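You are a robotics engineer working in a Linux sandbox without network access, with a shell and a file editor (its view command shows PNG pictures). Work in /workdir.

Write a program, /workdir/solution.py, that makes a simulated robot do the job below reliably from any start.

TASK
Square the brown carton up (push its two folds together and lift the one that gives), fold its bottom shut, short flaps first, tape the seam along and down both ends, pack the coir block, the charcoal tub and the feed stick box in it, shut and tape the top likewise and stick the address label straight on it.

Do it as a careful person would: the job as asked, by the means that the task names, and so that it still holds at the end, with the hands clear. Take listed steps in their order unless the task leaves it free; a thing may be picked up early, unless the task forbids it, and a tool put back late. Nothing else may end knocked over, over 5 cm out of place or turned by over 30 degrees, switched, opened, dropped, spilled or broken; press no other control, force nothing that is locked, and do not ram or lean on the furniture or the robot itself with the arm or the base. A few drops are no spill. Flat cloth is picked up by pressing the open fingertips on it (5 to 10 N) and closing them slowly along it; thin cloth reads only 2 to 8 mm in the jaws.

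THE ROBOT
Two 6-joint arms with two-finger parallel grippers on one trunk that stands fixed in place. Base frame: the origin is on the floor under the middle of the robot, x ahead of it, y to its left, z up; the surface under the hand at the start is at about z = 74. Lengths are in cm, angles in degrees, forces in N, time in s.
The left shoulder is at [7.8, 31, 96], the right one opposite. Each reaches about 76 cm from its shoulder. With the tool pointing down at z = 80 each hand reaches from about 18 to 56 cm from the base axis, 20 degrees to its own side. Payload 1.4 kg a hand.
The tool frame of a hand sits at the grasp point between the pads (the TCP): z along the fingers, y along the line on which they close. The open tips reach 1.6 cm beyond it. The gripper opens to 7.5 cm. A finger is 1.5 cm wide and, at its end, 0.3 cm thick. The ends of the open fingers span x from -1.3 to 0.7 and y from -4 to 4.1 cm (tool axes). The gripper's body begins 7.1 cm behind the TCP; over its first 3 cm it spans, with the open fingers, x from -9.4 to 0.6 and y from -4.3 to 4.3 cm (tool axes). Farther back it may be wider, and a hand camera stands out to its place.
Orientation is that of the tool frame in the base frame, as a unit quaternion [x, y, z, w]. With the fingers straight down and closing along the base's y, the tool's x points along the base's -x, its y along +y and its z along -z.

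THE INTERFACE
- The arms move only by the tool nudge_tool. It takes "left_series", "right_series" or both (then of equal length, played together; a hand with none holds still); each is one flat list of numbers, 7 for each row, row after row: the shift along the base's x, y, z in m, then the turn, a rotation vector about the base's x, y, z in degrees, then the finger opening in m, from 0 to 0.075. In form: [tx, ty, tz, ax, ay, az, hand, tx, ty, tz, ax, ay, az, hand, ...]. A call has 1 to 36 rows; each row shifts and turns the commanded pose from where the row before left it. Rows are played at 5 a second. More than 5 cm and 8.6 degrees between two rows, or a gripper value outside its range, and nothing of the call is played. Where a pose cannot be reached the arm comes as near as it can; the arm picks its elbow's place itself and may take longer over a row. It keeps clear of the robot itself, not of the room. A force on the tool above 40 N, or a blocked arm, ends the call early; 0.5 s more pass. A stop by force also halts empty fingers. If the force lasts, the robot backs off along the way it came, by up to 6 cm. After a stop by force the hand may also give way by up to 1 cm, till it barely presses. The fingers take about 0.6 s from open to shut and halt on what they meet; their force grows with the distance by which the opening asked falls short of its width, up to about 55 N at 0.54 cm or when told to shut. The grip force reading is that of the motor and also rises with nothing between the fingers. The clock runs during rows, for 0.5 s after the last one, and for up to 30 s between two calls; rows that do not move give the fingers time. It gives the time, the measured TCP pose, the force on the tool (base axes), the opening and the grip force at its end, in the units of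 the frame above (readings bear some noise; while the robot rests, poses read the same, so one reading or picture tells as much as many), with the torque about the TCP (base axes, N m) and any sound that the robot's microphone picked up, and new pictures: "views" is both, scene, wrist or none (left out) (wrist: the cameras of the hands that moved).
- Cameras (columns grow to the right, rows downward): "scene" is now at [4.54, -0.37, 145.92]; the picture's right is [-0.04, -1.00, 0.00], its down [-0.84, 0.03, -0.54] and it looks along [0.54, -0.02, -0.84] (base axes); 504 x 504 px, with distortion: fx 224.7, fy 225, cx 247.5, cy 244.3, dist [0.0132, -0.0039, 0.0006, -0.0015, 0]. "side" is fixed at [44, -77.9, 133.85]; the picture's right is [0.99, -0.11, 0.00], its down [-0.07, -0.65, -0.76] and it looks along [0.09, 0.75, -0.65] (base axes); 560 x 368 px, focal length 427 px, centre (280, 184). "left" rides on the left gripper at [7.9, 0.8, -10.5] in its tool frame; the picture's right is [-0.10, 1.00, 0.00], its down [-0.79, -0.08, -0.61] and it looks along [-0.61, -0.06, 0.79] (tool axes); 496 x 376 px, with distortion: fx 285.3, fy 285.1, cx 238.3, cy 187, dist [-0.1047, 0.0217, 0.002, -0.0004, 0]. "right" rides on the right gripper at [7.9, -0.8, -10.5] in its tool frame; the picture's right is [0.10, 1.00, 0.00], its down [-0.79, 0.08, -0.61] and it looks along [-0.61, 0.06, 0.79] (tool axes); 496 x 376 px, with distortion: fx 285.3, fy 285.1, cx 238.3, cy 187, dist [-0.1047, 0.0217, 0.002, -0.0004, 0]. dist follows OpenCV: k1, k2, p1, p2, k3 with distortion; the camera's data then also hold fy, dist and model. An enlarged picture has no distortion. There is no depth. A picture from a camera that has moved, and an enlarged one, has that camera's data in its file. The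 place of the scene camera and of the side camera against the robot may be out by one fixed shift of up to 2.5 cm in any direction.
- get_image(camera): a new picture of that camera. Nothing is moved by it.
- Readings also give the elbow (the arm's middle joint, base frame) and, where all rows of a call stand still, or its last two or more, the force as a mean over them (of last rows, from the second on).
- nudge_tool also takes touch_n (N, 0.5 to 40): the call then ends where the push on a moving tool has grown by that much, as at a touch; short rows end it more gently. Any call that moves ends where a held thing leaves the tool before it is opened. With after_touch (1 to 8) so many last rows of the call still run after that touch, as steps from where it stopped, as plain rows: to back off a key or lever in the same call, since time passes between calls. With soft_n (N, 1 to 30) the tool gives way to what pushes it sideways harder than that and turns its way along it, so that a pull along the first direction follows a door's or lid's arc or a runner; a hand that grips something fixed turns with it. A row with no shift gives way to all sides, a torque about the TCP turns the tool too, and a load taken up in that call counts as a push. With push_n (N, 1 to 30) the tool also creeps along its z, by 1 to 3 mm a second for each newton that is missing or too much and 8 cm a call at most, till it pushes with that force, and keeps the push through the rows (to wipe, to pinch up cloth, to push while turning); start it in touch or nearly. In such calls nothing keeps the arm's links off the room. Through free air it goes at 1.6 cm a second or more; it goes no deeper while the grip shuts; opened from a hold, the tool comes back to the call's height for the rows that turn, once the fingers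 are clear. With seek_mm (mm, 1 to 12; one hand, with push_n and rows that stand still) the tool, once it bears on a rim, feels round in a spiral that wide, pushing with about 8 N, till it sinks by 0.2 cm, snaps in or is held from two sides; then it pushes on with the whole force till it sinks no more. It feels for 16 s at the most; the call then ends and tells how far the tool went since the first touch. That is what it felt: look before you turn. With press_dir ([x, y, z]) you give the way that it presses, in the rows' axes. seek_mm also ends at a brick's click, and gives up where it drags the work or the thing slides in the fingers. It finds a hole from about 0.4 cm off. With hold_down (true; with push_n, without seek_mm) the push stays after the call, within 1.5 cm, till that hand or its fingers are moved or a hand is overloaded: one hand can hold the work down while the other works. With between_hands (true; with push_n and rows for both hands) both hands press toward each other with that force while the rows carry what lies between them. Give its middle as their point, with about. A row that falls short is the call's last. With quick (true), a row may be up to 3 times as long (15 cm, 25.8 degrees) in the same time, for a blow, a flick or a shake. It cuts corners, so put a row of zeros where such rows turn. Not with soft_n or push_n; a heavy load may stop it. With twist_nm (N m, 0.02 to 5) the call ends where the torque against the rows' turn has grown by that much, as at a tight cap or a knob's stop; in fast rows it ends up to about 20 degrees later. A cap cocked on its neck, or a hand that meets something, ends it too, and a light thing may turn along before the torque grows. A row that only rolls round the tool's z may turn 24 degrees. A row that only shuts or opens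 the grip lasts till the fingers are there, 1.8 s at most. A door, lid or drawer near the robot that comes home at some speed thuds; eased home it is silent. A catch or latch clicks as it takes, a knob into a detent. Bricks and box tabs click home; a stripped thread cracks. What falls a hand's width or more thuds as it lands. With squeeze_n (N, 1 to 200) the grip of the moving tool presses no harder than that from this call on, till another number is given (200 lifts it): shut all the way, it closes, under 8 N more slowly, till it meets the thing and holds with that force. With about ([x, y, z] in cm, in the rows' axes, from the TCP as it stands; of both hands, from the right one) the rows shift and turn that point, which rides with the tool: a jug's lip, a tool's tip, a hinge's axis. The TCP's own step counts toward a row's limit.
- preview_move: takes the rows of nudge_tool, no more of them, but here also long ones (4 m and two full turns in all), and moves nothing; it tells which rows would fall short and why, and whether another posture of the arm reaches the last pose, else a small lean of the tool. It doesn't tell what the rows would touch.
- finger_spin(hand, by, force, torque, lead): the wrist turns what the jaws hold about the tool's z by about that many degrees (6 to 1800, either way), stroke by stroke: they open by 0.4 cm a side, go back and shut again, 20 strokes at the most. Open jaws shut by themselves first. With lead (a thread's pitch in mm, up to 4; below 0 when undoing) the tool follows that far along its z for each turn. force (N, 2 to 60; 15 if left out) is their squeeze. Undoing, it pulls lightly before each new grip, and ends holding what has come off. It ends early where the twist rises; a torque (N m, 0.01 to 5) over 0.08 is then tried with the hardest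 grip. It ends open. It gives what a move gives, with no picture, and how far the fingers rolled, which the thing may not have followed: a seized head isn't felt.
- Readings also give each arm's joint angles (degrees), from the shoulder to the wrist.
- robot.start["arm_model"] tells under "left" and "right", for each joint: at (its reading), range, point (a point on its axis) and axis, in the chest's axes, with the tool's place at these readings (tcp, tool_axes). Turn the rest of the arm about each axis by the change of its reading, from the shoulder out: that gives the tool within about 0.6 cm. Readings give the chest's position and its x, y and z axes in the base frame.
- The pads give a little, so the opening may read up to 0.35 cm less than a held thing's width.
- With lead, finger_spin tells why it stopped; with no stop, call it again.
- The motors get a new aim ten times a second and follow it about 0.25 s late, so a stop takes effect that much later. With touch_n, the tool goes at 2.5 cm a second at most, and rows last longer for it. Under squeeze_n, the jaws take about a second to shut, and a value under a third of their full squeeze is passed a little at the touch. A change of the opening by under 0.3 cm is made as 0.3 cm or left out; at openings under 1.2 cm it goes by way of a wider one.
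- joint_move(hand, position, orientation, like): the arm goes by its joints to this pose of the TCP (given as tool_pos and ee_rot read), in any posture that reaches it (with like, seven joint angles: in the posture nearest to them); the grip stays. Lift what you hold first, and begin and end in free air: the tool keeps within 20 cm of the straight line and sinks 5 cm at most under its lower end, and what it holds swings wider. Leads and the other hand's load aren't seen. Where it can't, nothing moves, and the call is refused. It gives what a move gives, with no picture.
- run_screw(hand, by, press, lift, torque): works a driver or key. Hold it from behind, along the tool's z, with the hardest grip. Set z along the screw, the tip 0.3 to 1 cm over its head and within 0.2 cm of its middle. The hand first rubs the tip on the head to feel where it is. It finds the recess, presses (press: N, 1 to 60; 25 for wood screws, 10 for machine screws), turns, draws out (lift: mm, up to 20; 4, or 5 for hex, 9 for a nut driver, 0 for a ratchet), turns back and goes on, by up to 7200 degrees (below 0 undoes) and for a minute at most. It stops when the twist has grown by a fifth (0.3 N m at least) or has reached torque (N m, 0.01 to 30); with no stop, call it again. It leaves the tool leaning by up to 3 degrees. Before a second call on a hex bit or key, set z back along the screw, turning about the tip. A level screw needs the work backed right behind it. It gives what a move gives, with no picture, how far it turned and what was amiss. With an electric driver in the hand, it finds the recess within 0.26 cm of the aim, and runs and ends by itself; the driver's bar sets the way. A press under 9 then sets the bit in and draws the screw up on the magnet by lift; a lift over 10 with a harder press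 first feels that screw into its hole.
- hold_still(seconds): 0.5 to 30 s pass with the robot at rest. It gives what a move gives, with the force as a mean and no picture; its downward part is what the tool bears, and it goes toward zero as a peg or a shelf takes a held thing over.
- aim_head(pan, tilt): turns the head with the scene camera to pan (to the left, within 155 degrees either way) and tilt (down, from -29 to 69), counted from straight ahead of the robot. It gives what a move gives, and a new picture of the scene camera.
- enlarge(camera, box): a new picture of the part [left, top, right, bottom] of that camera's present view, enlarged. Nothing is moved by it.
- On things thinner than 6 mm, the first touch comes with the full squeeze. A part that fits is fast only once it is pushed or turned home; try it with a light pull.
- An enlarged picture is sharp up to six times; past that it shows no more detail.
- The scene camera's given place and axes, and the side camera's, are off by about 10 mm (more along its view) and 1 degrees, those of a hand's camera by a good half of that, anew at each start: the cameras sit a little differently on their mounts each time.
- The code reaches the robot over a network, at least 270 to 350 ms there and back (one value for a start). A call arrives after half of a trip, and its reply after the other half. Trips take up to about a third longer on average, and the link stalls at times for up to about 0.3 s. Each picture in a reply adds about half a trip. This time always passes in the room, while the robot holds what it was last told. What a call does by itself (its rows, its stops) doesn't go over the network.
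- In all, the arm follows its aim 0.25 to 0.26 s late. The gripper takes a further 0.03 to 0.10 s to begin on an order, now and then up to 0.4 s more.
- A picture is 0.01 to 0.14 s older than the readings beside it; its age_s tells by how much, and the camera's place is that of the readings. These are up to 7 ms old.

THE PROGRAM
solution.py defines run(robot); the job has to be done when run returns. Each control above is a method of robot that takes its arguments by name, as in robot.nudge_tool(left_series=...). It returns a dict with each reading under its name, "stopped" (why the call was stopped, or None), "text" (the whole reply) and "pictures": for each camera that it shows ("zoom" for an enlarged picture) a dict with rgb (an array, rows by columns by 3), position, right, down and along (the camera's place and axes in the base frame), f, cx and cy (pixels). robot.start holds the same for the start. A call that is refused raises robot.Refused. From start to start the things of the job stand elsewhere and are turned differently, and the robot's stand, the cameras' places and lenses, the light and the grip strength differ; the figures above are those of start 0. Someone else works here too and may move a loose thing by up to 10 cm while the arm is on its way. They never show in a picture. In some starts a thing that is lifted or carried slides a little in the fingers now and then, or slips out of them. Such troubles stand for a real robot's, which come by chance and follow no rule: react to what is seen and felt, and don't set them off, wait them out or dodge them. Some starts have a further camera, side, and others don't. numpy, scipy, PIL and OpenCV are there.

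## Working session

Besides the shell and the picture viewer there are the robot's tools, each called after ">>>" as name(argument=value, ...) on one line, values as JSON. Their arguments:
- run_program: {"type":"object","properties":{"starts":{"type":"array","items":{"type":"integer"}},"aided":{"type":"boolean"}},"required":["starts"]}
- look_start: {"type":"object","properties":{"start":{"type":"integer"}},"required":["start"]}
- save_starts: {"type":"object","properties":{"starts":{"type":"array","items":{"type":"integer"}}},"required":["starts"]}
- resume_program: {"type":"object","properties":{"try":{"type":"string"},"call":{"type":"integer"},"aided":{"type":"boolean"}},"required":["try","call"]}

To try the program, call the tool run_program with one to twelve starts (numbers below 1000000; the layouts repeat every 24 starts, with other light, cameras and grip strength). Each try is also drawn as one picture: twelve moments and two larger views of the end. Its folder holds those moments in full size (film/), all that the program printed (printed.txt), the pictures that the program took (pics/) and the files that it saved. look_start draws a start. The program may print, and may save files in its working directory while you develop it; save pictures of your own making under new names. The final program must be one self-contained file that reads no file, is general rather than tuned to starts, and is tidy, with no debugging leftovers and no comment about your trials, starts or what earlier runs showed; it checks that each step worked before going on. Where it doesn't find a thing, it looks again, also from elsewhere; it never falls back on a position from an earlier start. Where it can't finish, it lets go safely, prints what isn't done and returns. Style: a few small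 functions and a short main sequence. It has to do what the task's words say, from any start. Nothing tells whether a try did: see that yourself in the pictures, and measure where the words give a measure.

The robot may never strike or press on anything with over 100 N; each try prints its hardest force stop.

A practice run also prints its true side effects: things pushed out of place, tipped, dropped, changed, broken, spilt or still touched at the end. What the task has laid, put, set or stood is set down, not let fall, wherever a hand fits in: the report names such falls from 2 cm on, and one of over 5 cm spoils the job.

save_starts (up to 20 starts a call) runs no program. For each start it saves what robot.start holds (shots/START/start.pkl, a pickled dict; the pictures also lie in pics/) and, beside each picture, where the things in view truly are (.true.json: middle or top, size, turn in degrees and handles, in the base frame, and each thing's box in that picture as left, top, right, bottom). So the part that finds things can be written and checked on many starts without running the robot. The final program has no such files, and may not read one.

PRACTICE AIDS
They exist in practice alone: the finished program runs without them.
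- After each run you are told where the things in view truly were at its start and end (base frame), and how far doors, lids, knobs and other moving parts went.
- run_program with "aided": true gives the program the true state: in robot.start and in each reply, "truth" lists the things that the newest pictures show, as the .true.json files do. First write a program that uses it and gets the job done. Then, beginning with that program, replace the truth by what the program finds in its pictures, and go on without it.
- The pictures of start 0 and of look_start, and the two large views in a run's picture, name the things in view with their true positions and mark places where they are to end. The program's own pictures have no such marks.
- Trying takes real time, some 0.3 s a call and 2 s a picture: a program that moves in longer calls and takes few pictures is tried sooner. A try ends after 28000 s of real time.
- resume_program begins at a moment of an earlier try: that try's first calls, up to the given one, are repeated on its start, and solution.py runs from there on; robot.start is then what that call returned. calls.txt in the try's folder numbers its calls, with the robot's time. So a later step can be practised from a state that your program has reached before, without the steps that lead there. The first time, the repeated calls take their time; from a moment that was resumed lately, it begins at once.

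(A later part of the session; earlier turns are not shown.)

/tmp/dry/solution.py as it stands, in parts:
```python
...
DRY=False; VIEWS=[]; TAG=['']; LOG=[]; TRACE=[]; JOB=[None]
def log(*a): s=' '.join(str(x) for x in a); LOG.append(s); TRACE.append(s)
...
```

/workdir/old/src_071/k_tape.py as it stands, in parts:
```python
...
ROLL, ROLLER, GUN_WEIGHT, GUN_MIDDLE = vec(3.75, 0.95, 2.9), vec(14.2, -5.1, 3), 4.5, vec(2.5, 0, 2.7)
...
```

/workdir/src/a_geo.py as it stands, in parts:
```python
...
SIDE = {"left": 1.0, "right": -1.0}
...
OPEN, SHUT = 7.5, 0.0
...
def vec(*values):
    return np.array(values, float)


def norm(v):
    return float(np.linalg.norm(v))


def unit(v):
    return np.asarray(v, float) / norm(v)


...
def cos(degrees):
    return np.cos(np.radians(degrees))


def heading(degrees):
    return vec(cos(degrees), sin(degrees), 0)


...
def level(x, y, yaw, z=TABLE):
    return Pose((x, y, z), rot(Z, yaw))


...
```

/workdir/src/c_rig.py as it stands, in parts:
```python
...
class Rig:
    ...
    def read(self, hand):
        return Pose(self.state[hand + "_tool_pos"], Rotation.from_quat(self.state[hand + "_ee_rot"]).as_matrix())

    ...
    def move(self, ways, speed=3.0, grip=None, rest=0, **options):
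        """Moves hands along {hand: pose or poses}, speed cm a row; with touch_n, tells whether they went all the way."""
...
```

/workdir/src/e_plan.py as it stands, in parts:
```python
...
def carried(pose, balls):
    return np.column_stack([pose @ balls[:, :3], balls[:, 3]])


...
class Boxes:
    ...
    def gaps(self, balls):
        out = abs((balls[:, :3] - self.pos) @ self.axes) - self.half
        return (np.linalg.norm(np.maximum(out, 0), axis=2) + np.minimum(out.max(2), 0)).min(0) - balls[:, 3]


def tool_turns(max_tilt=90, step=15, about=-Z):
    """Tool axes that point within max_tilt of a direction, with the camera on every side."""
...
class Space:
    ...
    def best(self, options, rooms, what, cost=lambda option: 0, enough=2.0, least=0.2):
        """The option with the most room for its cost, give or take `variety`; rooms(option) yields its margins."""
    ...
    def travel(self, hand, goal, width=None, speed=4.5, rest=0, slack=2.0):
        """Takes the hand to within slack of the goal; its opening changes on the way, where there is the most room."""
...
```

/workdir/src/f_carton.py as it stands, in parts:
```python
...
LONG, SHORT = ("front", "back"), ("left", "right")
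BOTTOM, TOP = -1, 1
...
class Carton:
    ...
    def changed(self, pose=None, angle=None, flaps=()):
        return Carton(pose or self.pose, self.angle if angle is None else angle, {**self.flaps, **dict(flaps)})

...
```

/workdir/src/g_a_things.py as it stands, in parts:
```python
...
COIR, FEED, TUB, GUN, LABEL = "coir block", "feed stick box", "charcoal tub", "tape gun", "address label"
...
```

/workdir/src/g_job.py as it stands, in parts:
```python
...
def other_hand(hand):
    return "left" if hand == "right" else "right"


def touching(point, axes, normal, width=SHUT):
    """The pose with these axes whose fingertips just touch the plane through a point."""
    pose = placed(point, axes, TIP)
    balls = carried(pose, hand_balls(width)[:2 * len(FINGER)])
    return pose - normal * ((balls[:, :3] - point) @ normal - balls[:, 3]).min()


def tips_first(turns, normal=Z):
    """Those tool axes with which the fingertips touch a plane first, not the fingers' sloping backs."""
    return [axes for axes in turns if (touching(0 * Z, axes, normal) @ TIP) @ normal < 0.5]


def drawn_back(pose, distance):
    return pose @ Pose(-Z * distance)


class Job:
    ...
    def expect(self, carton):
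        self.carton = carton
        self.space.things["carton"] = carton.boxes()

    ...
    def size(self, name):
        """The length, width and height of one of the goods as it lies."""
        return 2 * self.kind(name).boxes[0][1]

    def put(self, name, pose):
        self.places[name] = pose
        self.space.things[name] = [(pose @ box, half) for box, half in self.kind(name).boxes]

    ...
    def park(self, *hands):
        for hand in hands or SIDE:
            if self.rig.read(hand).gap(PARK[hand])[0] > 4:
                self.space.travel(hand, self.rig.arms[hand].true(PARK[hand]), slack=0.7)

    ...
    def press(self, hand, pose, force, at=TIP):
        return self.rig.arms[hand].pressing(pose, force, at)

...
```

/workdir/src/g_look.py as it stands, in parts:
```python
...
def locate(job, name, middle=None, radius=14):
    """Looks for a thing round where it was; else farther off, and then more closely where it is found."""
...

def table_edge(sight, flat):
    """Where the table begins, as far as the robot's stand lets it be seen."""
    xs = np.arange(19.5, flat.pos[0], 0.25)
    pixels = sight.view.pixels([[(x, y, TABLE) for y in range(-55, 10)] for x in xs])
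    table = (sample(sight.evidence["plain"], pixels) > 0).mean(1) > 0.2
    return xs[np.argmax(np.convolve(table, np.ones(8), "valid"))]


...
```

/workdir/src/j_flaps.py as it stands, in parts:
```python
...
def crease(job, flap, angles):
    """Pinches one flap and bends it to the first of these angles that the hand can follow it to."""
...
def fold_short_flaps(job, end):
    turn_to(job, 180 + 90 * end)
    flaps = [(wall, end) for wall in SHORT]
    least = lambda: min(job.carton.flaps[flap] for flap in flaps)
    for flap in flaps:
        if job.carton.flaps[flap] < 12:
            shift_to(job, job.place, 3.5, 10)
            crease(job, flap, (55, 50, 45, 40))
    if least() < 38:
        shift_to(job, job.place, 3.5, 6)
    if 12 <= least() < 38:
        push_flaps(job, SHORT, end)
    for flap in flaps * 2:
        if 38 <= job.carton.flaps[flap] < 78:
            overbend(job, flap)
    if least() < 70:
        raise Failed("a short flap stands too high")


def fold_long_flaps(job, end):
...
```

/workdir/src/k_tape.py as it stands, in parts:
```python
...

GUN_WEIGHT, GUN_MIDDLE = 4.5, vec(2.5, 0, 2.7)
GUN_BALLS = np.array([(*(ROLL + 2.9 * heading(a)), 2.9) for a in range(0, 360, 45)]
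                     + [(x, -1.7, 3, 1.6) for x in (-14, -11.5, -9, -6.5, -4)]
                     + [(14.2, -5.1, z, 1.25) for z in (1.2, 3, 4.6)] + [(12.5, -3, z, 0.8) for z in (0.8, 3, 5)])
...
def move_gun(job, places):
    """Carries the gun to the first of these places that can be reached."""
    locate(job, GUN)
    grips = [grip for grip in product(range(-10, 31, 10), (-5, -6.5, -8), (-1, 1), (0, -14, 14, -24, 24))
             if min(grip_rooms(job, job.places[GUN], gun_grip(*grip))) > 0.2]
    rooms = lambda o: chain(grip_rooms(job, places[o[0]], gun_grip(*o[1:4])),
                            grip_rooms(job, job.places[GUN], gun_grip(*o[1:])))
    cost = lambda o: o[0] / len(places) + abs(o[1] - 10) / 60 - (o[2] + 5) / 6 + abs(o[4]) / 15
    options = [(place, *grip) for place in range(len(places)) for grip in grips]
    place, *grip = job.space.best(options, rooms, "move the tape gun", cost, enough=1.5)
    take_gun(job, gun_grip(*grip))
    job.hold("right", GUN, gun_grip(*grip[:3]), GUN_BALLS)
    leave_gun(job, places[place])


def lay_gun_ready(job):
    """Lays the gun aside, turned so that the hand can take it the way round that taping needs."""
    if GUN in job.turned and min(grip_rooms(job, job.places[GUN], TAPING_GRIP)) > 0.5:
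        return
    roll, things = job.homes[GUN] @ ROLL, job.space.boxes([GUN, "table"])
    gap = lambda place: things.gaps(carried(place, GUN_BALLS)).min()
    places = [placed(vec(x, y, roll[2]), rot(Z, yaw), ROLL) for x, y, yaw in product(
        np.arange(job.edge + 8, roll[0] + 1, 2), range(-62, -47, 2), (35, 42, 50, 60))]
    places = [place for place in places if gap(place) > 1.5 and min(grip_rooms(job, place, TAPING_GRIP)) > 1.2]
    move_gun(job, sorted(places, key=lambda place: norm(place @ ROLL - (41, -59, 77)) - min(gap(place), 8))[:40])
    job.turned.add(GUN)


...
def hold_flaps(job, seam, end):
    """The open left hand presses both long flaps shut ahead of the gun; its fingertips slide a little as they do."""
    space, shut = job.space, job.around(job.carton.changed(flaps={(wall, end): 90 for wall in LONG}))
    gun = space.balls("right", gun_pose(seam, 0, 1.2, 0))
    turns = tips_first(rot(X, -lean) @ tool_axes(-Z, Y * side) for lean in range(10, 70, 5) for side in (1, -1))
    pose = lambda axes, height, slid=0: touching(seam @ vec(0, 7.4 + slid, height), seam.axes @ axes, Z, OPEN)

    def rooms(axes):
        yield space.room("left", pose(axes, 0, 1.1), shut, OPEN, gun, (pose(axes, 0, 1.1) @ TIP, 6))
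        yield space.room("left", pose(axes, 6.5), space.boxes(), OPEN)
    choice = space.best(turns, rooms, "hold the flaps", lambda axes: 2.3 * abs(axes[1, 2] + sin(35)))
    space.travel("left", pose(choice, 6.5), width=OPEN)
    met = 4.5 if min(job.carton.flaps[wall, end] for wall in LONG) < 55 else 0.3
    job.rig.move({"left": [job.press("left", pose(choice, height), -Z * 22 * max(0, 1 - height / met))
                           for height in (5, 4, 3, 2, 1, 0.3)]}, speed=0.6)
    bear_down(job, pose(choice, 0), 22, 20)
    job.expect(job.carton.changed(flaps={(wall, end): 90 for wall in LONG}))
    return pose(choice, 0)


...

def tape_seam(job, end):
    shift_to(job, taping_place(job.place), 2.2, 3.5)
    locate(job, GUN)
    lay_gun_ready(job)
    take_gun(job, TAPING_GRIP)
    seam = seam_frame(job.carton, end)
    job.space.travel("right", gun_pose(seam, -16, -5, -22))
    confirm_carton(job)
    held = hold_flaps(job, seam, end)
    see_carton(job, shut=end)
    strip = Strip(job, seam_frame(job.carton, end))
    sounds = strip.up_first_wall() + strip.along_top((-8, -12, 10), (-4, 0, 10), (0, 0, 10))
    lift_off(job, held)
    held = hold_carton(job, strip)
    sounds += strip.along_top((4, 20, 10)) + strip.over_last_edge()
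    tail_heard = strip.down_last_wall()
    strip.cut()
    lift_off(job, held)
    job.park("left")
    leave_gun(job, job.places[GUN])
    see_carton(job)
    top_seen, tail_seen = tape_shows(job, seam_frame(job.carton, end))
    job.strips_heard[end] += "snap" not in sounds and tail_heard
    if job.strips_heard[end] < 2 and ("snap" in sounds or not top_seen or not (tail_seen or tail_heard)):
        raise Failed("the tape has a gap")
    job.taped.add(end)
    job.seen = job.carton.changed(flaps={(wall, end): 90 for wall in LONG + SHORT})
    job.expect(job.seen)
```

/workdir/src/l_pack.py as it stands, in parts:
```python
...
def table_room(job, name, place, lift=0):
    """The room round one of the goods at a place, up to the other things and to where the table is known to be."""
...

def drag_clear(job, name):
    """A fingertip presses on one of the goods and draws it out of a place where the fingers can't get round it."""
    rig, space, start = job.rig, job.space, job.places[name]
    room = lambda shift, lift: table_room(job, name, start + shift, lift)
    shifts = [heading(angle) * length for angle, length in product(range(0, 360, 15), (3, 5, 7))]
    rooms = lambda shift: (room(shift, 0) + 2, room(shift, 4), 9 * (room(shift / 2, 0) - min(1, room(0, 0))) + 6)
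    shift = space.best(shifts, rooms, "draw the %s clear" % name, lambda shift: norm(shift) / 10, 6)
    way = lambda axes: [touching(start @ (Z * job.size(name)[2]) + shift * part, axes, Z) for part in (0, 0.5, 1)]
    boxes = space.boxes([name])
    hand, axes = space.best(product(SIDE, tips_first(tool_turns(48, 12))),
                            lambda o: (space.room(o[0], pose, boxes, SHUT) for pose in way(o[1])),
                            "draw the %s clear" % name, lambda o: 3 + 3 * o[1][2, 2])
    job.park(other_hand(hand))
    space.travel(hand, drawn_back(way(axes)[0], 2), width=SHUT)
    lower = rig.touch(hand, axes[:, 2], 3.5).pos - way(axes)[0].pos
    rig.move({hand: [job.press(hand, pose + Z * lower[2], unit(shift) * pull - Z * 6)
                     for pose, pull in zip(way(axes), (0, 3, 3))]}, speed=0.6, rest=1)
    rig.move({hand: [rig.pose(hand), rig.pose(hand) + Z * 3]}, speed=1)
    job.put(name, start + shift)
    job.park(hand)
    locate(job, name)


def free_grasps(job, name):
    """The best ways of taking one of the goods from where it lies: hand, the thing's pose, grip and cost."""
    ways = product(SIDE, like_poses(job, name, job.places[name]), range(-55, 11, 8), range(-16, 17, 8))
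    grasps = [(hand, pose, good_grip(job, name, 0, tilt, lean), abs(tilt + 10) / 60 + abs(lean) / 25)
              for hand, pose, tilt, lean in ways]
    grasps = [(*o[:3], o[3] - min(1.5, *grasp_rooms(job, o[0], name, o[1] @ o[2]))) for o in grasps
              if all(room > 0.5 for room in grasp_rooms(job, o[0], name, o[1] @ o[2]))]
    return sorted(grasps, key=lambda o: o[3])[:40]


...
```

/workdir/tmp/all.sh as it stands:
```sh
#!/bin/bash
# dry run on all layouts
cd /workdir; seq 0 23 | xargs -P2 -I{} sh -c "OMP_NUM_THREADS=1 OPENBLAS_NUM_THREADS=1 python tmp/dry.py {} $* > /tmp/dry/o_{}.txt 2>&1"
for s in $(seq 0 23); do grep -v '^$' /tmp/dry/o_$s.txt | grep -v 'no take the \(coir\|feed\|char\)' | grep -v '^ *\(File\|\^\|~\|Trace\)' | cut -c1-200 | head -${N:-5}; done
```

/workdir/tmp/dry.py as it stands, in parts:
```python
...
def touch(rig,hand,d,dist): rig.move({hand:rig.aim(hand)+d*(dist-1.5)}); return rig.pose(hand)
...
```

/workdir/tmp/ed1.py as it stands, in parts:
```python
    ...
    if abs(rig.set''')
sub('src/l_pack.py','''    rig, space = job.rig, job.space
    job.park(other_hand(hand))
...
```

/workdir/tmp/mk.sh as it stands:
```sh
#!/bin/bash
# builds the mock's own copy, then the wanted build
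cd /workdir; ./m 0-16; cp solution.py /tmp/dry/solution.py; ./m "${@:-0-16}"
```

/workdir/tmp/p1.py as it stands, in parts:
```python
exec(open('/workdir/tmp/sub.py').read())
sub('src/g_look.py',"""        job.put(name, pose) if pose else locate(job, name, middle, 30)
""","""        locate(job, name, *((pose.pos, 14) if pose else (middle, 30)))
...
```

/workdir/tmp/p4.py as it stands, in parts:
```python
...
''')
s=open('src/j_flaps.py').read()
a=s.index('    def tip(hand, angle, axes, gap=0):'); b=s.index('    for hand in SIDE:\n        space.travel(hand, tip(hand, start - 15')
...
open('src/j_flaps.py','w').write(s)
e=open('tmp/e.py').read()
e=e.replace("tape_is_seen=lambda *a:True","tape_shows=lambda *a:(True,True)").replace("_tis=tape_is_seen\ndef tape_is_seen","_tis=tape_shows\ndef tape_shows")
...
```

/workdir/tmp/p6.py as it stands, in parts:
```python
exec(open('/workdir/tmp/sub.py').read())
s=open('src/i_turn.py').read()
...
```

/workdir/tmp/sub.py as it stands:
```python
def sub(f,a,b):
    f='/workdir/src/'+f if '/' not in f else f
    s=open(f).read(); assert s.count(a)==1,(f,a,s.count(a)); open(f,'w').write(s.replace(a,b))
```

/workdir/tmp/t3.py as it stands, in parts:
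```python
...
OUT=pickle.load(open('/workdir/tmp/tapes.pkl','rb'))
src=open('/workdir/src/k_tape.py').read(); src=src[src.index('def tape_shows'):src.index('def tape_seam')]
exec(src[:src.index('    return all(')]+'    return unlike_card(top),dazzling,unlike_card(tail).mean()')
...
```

View /workdir/tmp/a.png

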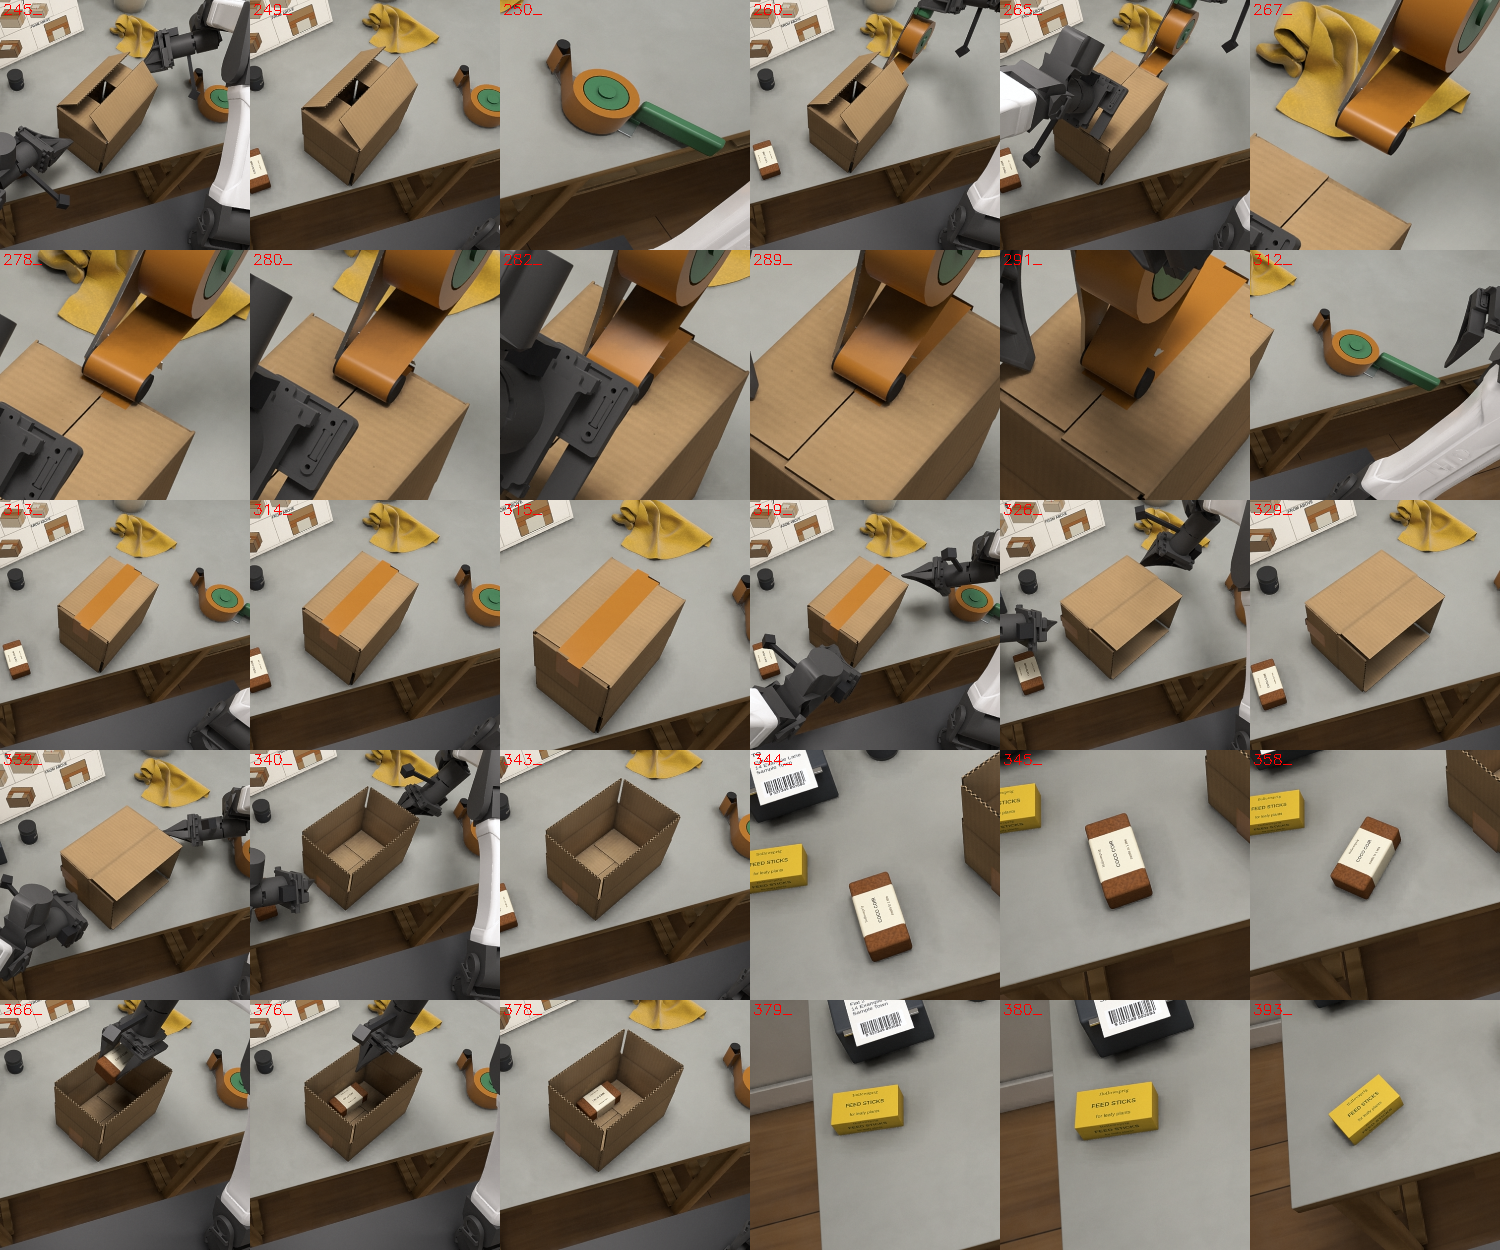

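```bash
cd /workdir && python - <<'E'
exec(open('tmp/sub.py').read())
sub('src/j_flaps.py','''    least = lambda: min(job.carton.flaps[flap] for flap in flaps)
    for flap in flaps:
        if job.carton.flaps[flap] < 22:
            crease(job, flap, (82, 78, 74, 70))
    if 22 <= least() < 38:
''','''    least = lambda: min(job.carton.flaps[flap] for flap in flaps)
    unpushed = least() < 38
    for flap in flaps:
        if job.carton.flaps[flap] < 22:
            crease(job, flap, (82, 78, 74, 70))
    if unpushed and least() >= 22:
''')
sub('src/k_tape.py','''def tape_seam(job, end):
''','''def tape_seam(job, end):
    if min(job.carton.flaps[wall, end] for wall in LONG) < 38:
        fold_long_flaps(job, end)
''')
sub('src/k_tape.py','''    pose = lambda axes, height, slid=0: touching(seam @ vec(0, 7.4 + slid, height), seam.axes @ axes, Z, OPEN)

''','''    pose = lambda axes, height, slid=0: touching(seam @ vec(0, 7.4 + slid, height), seam.axes @ axes, Z, OPEN)
    least = min(job.carton.flaps[wall, end] for wall in LONG)
    above = max(6.5, 1.3 + 7.5 * cos(least))

''')
sub('src/k_tape.py','pose(axes, 6.5), space.boxes(), OPEN)','pose(axes, above), space.boxes(), OPEN)')
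sub('src/k_tape.py','''pose(choice, 6.5), width=OPEN)
    met = 4.5 if min(job.carton.flaps[wall, end] for wall in LONG) < 55 else 0.3''','''pose(choice, above), width=OPEN)
    met = 4.5 if least < 55 else 0.3''')
s=open('src/l_pack.py').read()
a=s.index('def drag_clear'); b=s.index('def free_grasps')
s=s[:a]+'''def drag_clear(job, name):
    """Draws one of the goods out of a place where the fingers can't get round it."""
    room = lambda shift, lift: table_room(job, name, job.places[name] + shift, lift)
    shifts = [heading(angle) * length for angle, length in product(range(0, 360, 15), (3, 5, 7))]
    rooms = lambda shift: (room(shift, 0) + 2, room(shift, 4), 9 * (room(shift / 2, 0) - min(1, room(0, 0))) + 6)
    shift = job.space.best(shifts, rooms, "draw the %s clear" % name, lambda shift: norm(shift) / 10, 6)
    drag(job, name, Z * job.size(name)[2], shift, 6)


'''+s[b:]
open('src/l_pack.py','w').write(s)
sub('src/g_look.py','''def table_edge(''','''def drag(job, name, point, shift, force):
    """A fingertip presses on this point of a thing's top and draws it over the table."""
    rig, space, start, boxes = job.rig, job.space, job.places[name], job.space.boxes([name])
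    way = lambda axes: [touching(start @ point + shift * part, axes, Z) for part in (0, 0.5, 1)]
    hand, axes = space.best(product(SIDE, tips_first(tool_turns(48, 12))),
                            lambda o: (space.room(o[0], pose, boxes, SHUT) for pose in way(o[1])),
                            "draw the %s clear" % name, lambda o: 3 + 3 * o[1][2, 2])
    job.park(other_hand(hand))
    space.travel(hand, drawn_back(way(axes)[0], 2), width=SHUT)
    lower = rig.touch(hand, axes[:, 2], 3.5).pos - way(axes)[0].pos
    rig.move({hand: [job.press(hand, pose + Z * lower[2], force * (unit(shift) * pull - Z))
                     for pose, pull in zip(way(axes), (0, 0.5, 0.5))]}, speed=0.6, rest=1)
    rig.move({hand: [rig.pose(hand), rig.pose(hand) + Z * 3]}, speed=1)
    job.put(name, start + shift)
    job.park(hand)
    locate(job, name, radius=20 if name == GUN else 14)


def table_edge(''')
sub('src/k_tape.py','''def lay_gun_ready(job):''','''def draw_gun_near(job):
    """Draws the gun by its roll out of a place where the handle can't be taken."""
    start, things = job.places[GUN], job.space.boxes([GUN, "table"])
    gap = lambda shift: things.gaps(carried(start + shift, GUN_BALLS)).min()
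    rooms = lambda shift: (gap(shift), gap(shift / 2) - min(0, gap(0)) + 0.5, (start @ ROLL + shift)[0] - job.edge - 7)
    shift = job.space.best([heading(angle) * length for angle, length in product(range(0, 360, 15), (5, 9, 13))], rooms,
                           "draw the tape gun near", lambda shift: norm(start @ ROLL + shift - GUN_REST) / 4, 4)
    drag(job, GUN, ROLL + Z * 2.8, shift, 12)


def lay_gun_ready(job):''')
sub('src/k_tape.py','''    move_gun(job, sorted(places, key=lambda place: norm(place @ ROLL - (41, -59, 77)) - min(gap(place), 8))[:40])
''','''    try:
        move_gun(job, sorted(places, key=lambda place: norm(place @ ROLL - GUN_REST) - min(gap(place), 8))[:40])
    except NoWay:
        draw_gun_near(job)
        raise
''')
sub('src/k_tape.py','GUN_WEIGHT, GUN_MIDDLE = 4.5, vec(2.5, 0, 2.7)','GUN_WEIGHT, GUN_MIDDLE, GUN_REST = 4.5, vec(2.5, 0, 2.7), vec(41, -59, 77)')
s=open('tmp/e.py').read()
s+='''
_ts=tape_seam
def tape_seam(job,end):
    A=[a for a in getattr(_sys,'argv',[]) if a[:4] in('+gun','+flp')] if DRY else []
    for a in A:
        if a[:4]=='+gun' and end==BOTTOM: job.put(GUN,level(*eval(a[4:])))
        if a[:4]=='+flp': job.expect(job.carton.changed(flaps={(w,end):v for w,v in zip(LONG,eval(a[4:]))}))
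    for k in range(4*bool(A)):
        try: return _ts(job,end)
        except NoWay as e: log('Trouble',e)
    _ts(job,end)
'''
open('tmp/e.py','w').write(s)
E
tmp/mk.sh 0-16; t(){ timeout 200 python tmp/dry.py $1 0-$2 +v $3 > /tmp/d$1.out 2>&1; echo "== $*"; sed -n "/-- $(($2-1)) /,\$p" /tmp/d$1.out | grep -E "gun|hold the flaps|push a flap|Trouble|^--|step|Error|Failed" | cut -c1-140 | head -12; }; (t 6 6 +gun63,-56.9,128 > /tmp/t1 & t 0 13 +flp38,30 > /tmp/t2 & t 3 6 +flp38,39 > /tmp/t3; wait); cat /tmp/t1 /tmp/t2 /tmp/t3
```

```text
== 6 6 +gun63,-56.9,128
-- 5 fold the bottom's long flaps done, call 112, t 300, real 17
   no options move the tape gun
   > draw the tape gun near [-12.56  -3.36   0.  ] room 11.0 0s
   > draw the tape gun clear right (array([ 0.4,  0. , -0.9]), array([0.5, 0.8, 0.2])) room 2.4 0s
Trouble found no way to move the tape gun
   no options move the tape gun
   > draw the tape gun near [-4.83 -1.29  0.  ] room 11.9 0s
   > draw the tape gun clear right (array([ 0.,  0., -1.]), array([0.8, 0.6, 0. ])) room 2.6 0s
Trouble found no way to move the tape gun
   no options move the tape gun
   > draw the tape gun near [-5.  0.  0.] room 11.1 0s
   > draw the tape gun clear right (array([ 0.,  0., -1.]), array([-0.8, -0.6,  0. ])) room 3.2 0s
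== 0 13 +flp38,30
-- 12 fold the top's long flaps done, call 324, t 853, real 39
   > push a flap in (array([ 0. ,  0.5, -0.9]), array([-0.9, -0.4, -0.2])) 5.3 0 room 1.9 0s
   > push a flap in (array([ 0.6, -0.2, -0.8]), array([-0.6, -0.7, -0.3])) 5.3 0 room 1.5 0s
   > hold the flaps (array([ 0. , -0.6, -0.8]), array([ 0. ,  0.8, -0.6])) room 2.1 0s
-- 13 tape the top done, call 392, t 1011, real 43
== 3 6 +flp38,39
-- 5 fold the bottom's long flaps done, call 102, t 276, real 14
   > hold the flaps (array([ 0. , -0.6, -0.8]), array([ 0. ,  0.8, -0.6])) room 1.6 0s
-- 6 tape the bottom done, call 165, t 408, real 18
```

```bash
cd /workdir && tail -8 /tmp/d6.out | cut -c1-150; python - <<'E'
exec(open('tmp/sub.py').read())
sub('src/k_tape.py','product(range(-10, 31, 10), (-5, -6.5, -8), (-1, 1), (0, -14, 14, -24, 24))','product(range(-30, 31, 10), (-5, -6.5, -8, -10), (-1, 1), (0, -14, 14, -24, 24))')
E
tmp/mk.sh 0-16; t(){ timeout 200 python tmp/dry.py $1 0-$2 +v $3 > /tmp/d$1.out 2>&1; echo "== $*"; sed -n "/-- $(($2-1)) /,\$p" /tmp/d$1.out | grep -E "gun|Trouble|^--|step|Error|Failed" | grep -v "clear right" | cut -c1-140 | head -14; }; (t 6 6 +gun63,-56.9,128 > /tmp/t1 & t 0 6 +gun60,-50,-60 > /tmp/t2 & t 3 6 +gun55,-60,175 > /tmp/t3; wait); cat /tmp/t1 /tmp/t2 /tmp/t3
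```

```text
   > draw the tape gun near [-5.  0.  0.] room 11.1 0s
   > draw the tape gun clear right (array([ 0.,  0., -1.]), array([-0.8, -0.6,  0. ])) room 3.2 0s
Trouble found no way to move the tape gun
   > move the tape gun 0 -10 -5 1 -24 room 0.5 0s
   > hold the flaps (array([ 0. , -0.6, -0.8]), array([ 0. ,  0.8, -0.6])) room 2.1 0s
   > hold the carton (array([ 0. , -0.7, -0.7]), array([-0.6,  0.5, -0.6])) 7 room 1.1 1s
    strip  . . . . . . . . . . . . . . . . . . . . . . . . | . . . .
-- 6 tape the bottom done, call 199, t 497, real 23
== 6 6 +gun63,-56.9,128
-- 5 fold the bottom's long flaps done, call 112, t 300, real 18
   no options move the tape gun
   > draw the tape gun near [-12.56  -3.36   0.  ] room 11.0 0s
Trouble found no way to move the tape gun
   no options move the tape gun
   > draw the tape gun near [-4.83 -1.29  0.  ] room 11.9 0s
Trouble found no way to move the tape gun
   > move the tape gun 0 -20 -5 1 -14 room 0.3 0s
-- 6 tape the bottom done, call 194, t 486, real 22
== 0 6 +gun60,-50,-60
-- 5 fold the bottom's long flaps done, call 102, t 276, real 20
   > move the tape gun 0 20 -6.5 -1 0 room 0.7 0s
-- 6 tape the bottom done, call 174, t 428, real 23
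== 3 6 +gun55,-60,175
-- 5 fold the bottom's long flaps done, call 102, t 276, real 14
   no options move the tape gun
   > draw the tape gun near [-8.69  2.33  0.  ] room 6.0 0s
Trouble found no way to move the tape gun
   > move the tape gun 0 -20 -5 1 0 room 0.8 0s
-- 6 tape the bottom done, call 179, t 445, real 19
```

```bash
cd /workdir && python - <<'E'
exec(open('tmp/sub.py').read())
sub('src/k_tape.py','product(range(-30, 31, 10), (-5, -6.5, -8, -10), (-1, 1), (0, -14, 14, -24, 24))','product(range(-10, 31, 10), (-5, -6.5, -8), (-1, 1), (0, -14, 14, -24, 24))')
E
tmp/mk.sh 0-16; (timeout 200 python tmp/dry.py 17 +noise > /tmp/t1 2>&1 & timeout 200 python tmp/dry.py 3 0-6 +gun55,-60,175 > /tmp/t2 2>&1; wait); tail -n 2 /tmp/t1 /tmp/t2; python tmp/final.py; grep -n "TOPPLE\|log(\|pickle\|open(" solution.py | cut -c1-140; diff old/final_096.py solution.py | grep -c '^[<>]'; cp solution.py old/final_097.py; rm -rf old/src_097; cp -r src old/src_097; (N=3 nohup tmp/all.sh +noise > /tmp/all.out 2>&1 &)
```

```text
==> /tmp/t1 <==
17 step 16 ok troubles 0 real 32
   DRY: load 12 edge+2 from [23. 22. 84.] to [26. 12. 85.]

==> /tmp/t2 <==
   no options move the tape gun
   DRY: load 19 edge+3 from [ 35.  -6. 108.] to [ 36. -67.  81.]
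local unused on_strip ['_angle']
2628 lines; longest 125 ; over 125: 0
332:    red, green, blue = np.moveaxis(np.log(rgb.astype(np.float32) + 3), -1, 0)
1559:def ease_open(job):
1614:        ease_open(job)
71
```

```bash
cd /workdir && head -3 /tmp/t2 | cut -c1-120; cmp solution.py old/final_097.py && echo same
```

```text
 3 step 6 ok troubles 1 real 11
   no options move the tape gun
   DRY: load 19 edge+3 from [ 35.  -6. 108.] to [ 36. -67.  81.]
same
```

>>> run_program(starts=[168,174,175,176,178,179,180,181,182,184,185,191])

```text
start 168: the program ran to its end; ended at 2115 s after 633 calls; force stops 0; side effects: none; picture: runs/097_start168/film.png
truly, at the start (base frame, cm): brown carton middle [45.2, -13.7, 74.2], turned -93.0 degrees; coir block middle [48.6, 3.6, 75.8], turned 7.0 degrees; brown carton inside top [40.8, -13.5, 81.8], turned -93.0 degrees; charcoal tub middle [68.4, -2.0, 76.8], turned -6.0 degrees; feed stick box middle [50.8, 15.9, 75.5], turned -97.0 degrees; address label middle [62.9, 12.0, 81.5], turned -83.0 degrees; brown carton back bottom flap middle [35.5, -28.2, 75.1], turned to 0.0 degrees (shut 90.0, open 0.0); brown carton front bottom flap middle [36.3, -13.2, 74.2], turned to 0.0 degrees (shut 90.0, open 0.0); brown carton left bottom flap middle [36.9, -9.7, 74.8], turned to 0.0 degrees (shut 90.0, open 0.0); brown carton back wall middle [44.4, -28.7, 75.1], turned to 178.0 degrees (shut 90.0, open 0.0); brown carton left wall middle [45.4, -10.2, 74.8], turned to 2.0 degrees (shut 90.0, open 0.0); brown carton back top flap middle [53.2, -29.2, 75.1], turned to 0.0 degrees (shut 90.0, open 0.0); brown carton front top flap middle [54.1, -14.2, 74.2], turned to 0.0 degrees (shut 90.0, open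 0.0); brown carton left top flap middle [53.9, -10.7, 74.8], turned to 0.0 degrees (shut 90.0, open 0.0); green tape gun middle [46.9, -49.0, 76.9], turned 5.0 degrees
truly, at the end (base frame, cm): brown carton middle [50.0, -19.1, 79.2], turned -58.0 degrees; coir block middle [48.2, -21.8, 76.5], turned 122.0 degrees; brown carton inside top [43.4, -23.1, 74.8], turned -58.0 degrees; charcoal tub middle [41.9, -23.1, 77.1], turned -136.0 degrees; feed stick box middle [45.7, -29.4, 76.2], turned -60.0 degrees; address label middle [46.4, -21.4, 84.5], turned -148.0 degrees; green tape gun middle [46.6, -49.4, 76.9], turned 5.0 degrees; brown carton back wall middle [36.9, -27.2, 79.2], turned to 90.2 degrees (shut 90.0, open 0.0); brown carton back top flap middle [40.2, -25.2, 84.3], turned to 90.2 degrees (shut 90.0, open 0.0); brown carton right top flap middle [47.3, -29.4, 83.9], turned to 90.0 degrees (shut 90.0, open 0.0); brown carton right wall middle [49.4, -32.6, 79.2], turned to 89.8 degrees (shut 90.0, open 0.0); brown carton back bottom flap middle [40.2, -25.2, 74.2], turned to 90.0 degrees (shut 90.0, open 0.0)
truly, parts that move: brown carton back bottom flap turns from 90 (shut) to 0 (open) degrees: 0 at the start, -17.6 to 90.3 on the way, 90 at the end; brown carton front bottom flap turns from 90 (shut) to 0 (open) degrees: 0 at the start, -2.2 to 90.4 on the way, 90 at the end; brown carton left bottom flap turns from 90 (shut) to 0 (open) degrees: 0 at the start, 0 to 146.3 on the way, 89.7 at the end; brown carton back wall turns from 90 (shut) to 0 (open) degrees: 178 at the start, 45 to 178 on the way, 90.2 at the end; brown carton left wall turns from 90 (shut) to 0 (open) degrees: 2 at the start, 2 to 135 on the way, 89.8 at the end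; brown carton back top flap turns from 90 (shut) to 0 (open) degrees: 0 at the start, -2.2 to 90.3 on the way, 90.2 at the end; brown carton front top flap turns from 90 (shut) to 0 (open) degrees: 0 at the start, -0.4 to 90.3 on the way, 90.3 at the end; brown carton left top flap turns from 90 (shut) to 0 (open) degrees: 0 at the start, 0 to 148.9 on the way, 90.2 at the end
Trouble: the charcoal tub was not under the hand.
The parcel is packed, taped and labelled.

start 174: the program ran to its end; ended at 2029 s after 609 calls; force stops 0; side effects: none; picture: runs/097_start174/film.png
truly, at the start (base frame, cm): brown carton middle [43.0, -13.6, 74.2], turned -87.0 degrees; coir block middle [29.7, 1.2, 75.8], turned 12.0 degrees; brown carton inside top [38.5, -13.8, 81.8], turned -87.0 degrees; charcoal tub middle [24.5, 14.3, 76.8], turned 129.0 degrees; feed stick box middle [34.6, 10.5, 75.5], turned 18.0 degrees; address label middle [51.5, 8.1, 81.5], turned -104.0 degrees; brown carton left bottom flap middle [34.4, -10.4, 74.8], turned to 0.0 degrees (shut 90.0, open 0.0); brown carton front bottom flap middle [34.1, -13.9, 74.2], turned to 0.0 degrees (shut 90.0, open 0.0); brown carton left wall middle [42.8, -10.0, 74.8], turned to 2.0 degrees (shut 90.0, open 0.0); brown carton back bottom flap middle [34.8, -28.9, 75.1], turned to 0.0 degrees (shut 90.0, open 0.0); brown carton back wall middle [43.7, -28.5, 75.1], turned to 178.0 degrees (shut 90.0, open 0.0); brown carton left top flap middle [51.3, -9.7, 74.8], turned to 0.0 degrees (shut 90.0, open 0.0); brown carton front top flap middle [51.9, -13.2, 74.2], turned to 0.0 degrees (shut 90.0, open 0.0); brown carton back top flap middle [52.5, -28.1, 75.1], turned to 0.0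 degrees (shut 90.0, open 0.0); label feeder middle [54.0, 7.4, 77.7], turned -104.0 degrees; green tape gun middle [38.6, -51.1, 76.9], turned 5.0 degrees
truly, at the end (base frame, cm): brown carton middle [50.1, -15.8, 79.2], turned -60.0 degrees; coir block middle [48.0, -17.9, 76.5], turned -62.0 degrees; brown carton inside top [43.4, -19.6, 74.8], turned -60.0 degrees; charcoal tub middle [41.8, -19.7, 77.3], turned 116.0 degrees; feed stick box middle [45.4, -26.3, 76.2], turned -60.0 degrees; address label middle [46.2, -18.4, 84.5], turned -151.0 degrees; green tape gun middle [38.1, -51.4, 76.9], turned 5.0 degrees; brown carton back wall middle [37.1, -23.9, 79.2], turned to 92.5 degrees (shut 90.0, open 0.0)
truly, parts that move: brown carton left bottom flap turns from 90 (shut) to 0 (open) degrees: 0 at the start, 0 to 148.5 on the way, 89.7 at the end; brown carton front bottom flap turns from 90 (shut) to 0 (open) degrees: 0 at the start, -4.3 to 90.4 on the way, 90 at the end; brown carton left wall turns from 90 (shut) to 0 (open) degrees: 2 at the start, 2 to 135 on the way, 87.5 at the end; brown carton back bottom flap turns from 90 (shut) to 0 (open) degrees: 0 at the start, -18.1 to 90.3 on the way, 90 at the end; brown carton back wall turns from 90 (shut) to 0 (open) degrees: 178 at the start, 45 to 178 on the way, 92.5 at the end; brown carton left top flap turns from 90 (shut) to 0 (open) degrees: 0 at the start, -2.3 to 148.7 on the way, 90.1 at the end; brown carton front top flap turns from 90 (shut) to 0 (open) degrees: 0 at the start, -2.1 to 90.3 on the way, 90.3 at the end; brown carton back top flap turns from 90 (shut) to 0 (open) degrees: 0 at the start, -2.7 to 90.3 on the way, 90.2 at the end
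Trouble: found no way to fold a flap.
Trouble: found no way to fold a flap.
The parcel is packed, taped and labelled.

start 175: the program ran to its end; ended at 2272 s after 672 calls; force stops 0; side effects: none; picture: runs/097_start175/film.png
truly, at the start (base frame, cm): brown carton middle [44.2, -25.8, 74.2], turned -53.0 degrees; coir block middle [39.1, -5.4, 75.8], turned 2.0 degrees; brown carton inside top [40.6, -28.5, 81.8], turned -53.0 degrees; charcoal tub middle [40.9, 2.3, 76.8], turned 78.0 degrees; feed stick box middle [50.8, -1.6, 75.5], turned 88.0 degrees; address label middle [62.2, -5.1, 81.5], turned -84.0 degrees; brown carton left bottom flap middle [35.3, -28.1, 74.8], turned to 0.0 degrees (shut 90.0, open 0.0); brown carton front bottom flap middle [37.1, -31.1, 74.2], turned to 0.0 degrees (shut 90.0, open 0.0); brown carton left wall middle [42.1, -23.0, 74.8], turned to 2.0 degrees (shut 90.0, open 0.0); brown carton left top flap middle [48.8, -17.8, 74.8], turned to 0.0 degrees (shut 90.0, open 0.0); brown carton back bottom flap middle [46.2, -43.1, 75.1], turned to 0.0 degrees (shut 90.0, open 0.0); brown carton front top flap middle [51.3, -20.4, 74.2], turned to 0.0 degrees (shut 90.0, open 0.0); brown carton back wall middle [53.2, -37.7, 75.1], turned to 178.0 degrees (shut 90.0, open 0.0); brown carton back top flap middle [60.3, -32.3, 75.1], turned to 0.0 degrees (shut 90.0, open 0.0)
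truly, at the end (base frame, cm): brown carton middle [50.4, -20.8, 79.2], turned -61.0 degrees; coir block middle [48.4, -23.3, 76.5], turned -62.0 degrees; brown carton inside top [43.7, -24.5, 74.8], turned -61.0 degrees; charcoal tub middle [42.4, -24.3, 77.1], turned -144.0 degrees; feed stick box middle [45.6, -30.9, 76.2], turned 115.0 degrees; address label middle [46.0, -23.1, 84.5], turned -150.0 degrees; brown carton back wall middle [37.0, -28.3, 79.2], turned to 90.2 degrees (shut 90.0, open 0.0); brown carton back top flap middle [40.3, -26.4, 84.3], turned to 90.2 degrees (shut 90.0, open 0.0); green tape gun middle [50.4, -61.6, 76.9], turned -2.0 degrees; brown carton right top flap middle [47.2, -31.0, 83.9], turned to 90.0 degrees (shut 90.0, open 0.0); brown carton right wall middle [49.1, -34.3, 79.2], turned to 89.8 degrees (shut 90.0, open 0.0); brown carton back bottom flap middle [40.3, -26.4, 74.2], turned to 90.0 degrees (shut 90.0, open 0.0)
truly, parts that move: brown carton left bottom flap turns from 90 (shut) to 0 (open) degrees: 0 at the start, 0 to 149.3 on the way, 89.7 at the end; brown carton front bottom flap turns from 90 (shut) to 0 (open) degrees: 0 at the start, -2.7 to 90.4 on the way, 90 at the end; brown carton left wall turns from 90 (shut) to 0 (open) degrees: 2 at the start, 2 to 135 on the way, 89.8 at the end; brown carton left top flap turns from 90 (shut) to 0 (open) degrees: 0 at the start, -0.5 to 148.4 on the way, 90 at the end; brown carton back bottom flap turns from 90 (shut) to 0 (open) degrees: 0 at the start, -19.3 to 90.3 on the way, 90 at the end; brown carton front top flap turns from 90 (shut) to 0 (open) degrees: 0 at the start, -1.6 to 90.3 on the way, 90.3 at the end; brown carton back wall turns from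 90 (shut) to 0 (open) degrees: 178 at the start, 45 to 178 on the way, 90.2 at the end; brown carton back top flap turns from 90 (shut) to 0 (open) degrees: 0 at the start, -1.7 to 90.3 on the way, 90.2 at the end
Trouble: the feed stick box was not under the hand.
Trouble: a move was stopped in row 1 (right hand): the held thing left the tool.
The parcel is packed, taped and labelled.

start 176: the program ran to its end; ended at 2057 s after 613 calls; force stops 0; side effects: none; picture: runs/097_start176/film.png
truly, at the start (base frame, cm): coir block middle [37.4, 1.9, 75.8], turned -6.0 degrees; brown carton inside top [36.6, -23.5, 81.8], turned -69.0 degrees; charcoal tub middle [50.0, -3.5, 76.8], turned -12.0 degrees; feed stick box middle [49.1, 7.5, 75.5], turned 154.0 degrees; address label middle [63.6, 3.3, 81.5], turned -84.0 degrees; brown carton left bottom flap middle [31.6, -21.6, 74.8], turned to 0.0 degrees (shut 90.0, open 0.0); brown carton front bottom flap middle [32.5, -25.1, 74.2], turned to 0.0 degrees (shut 90.0, open 0.0); brown carton left wall middle [39.5, -18.6, 74.8], turned to 2.0 degrees (shut 90.0, open 0.0); brown carton left top flap middle [47.4, -15.5, 74.8], turned to 0.0 degrees (shut 90.0, open 0.0); brown carton front top flap middle [49.1, -18.7, 74.2], turned to 0.0 degrees (shut 90.0, open 0.0); brown carton back bottom flap middle [37.8, -39.0, 75.1], turned to 0.0 degrees (shut 90.0, open 0.0); brown carton back wall middle [46.1, -35.9, 75.1], turned to 178.0 degrees (shut 90.0, open 0.0); brown carton right bottom flap middle [39.5, -42.2, 74.4], turned to -0.0 degrees (shut 90.0, open 0.0); brown carton back top flap middle [54.4, -32.7, 75.1], turned to 0.0 degrees (shut 90.0, open 0.0)
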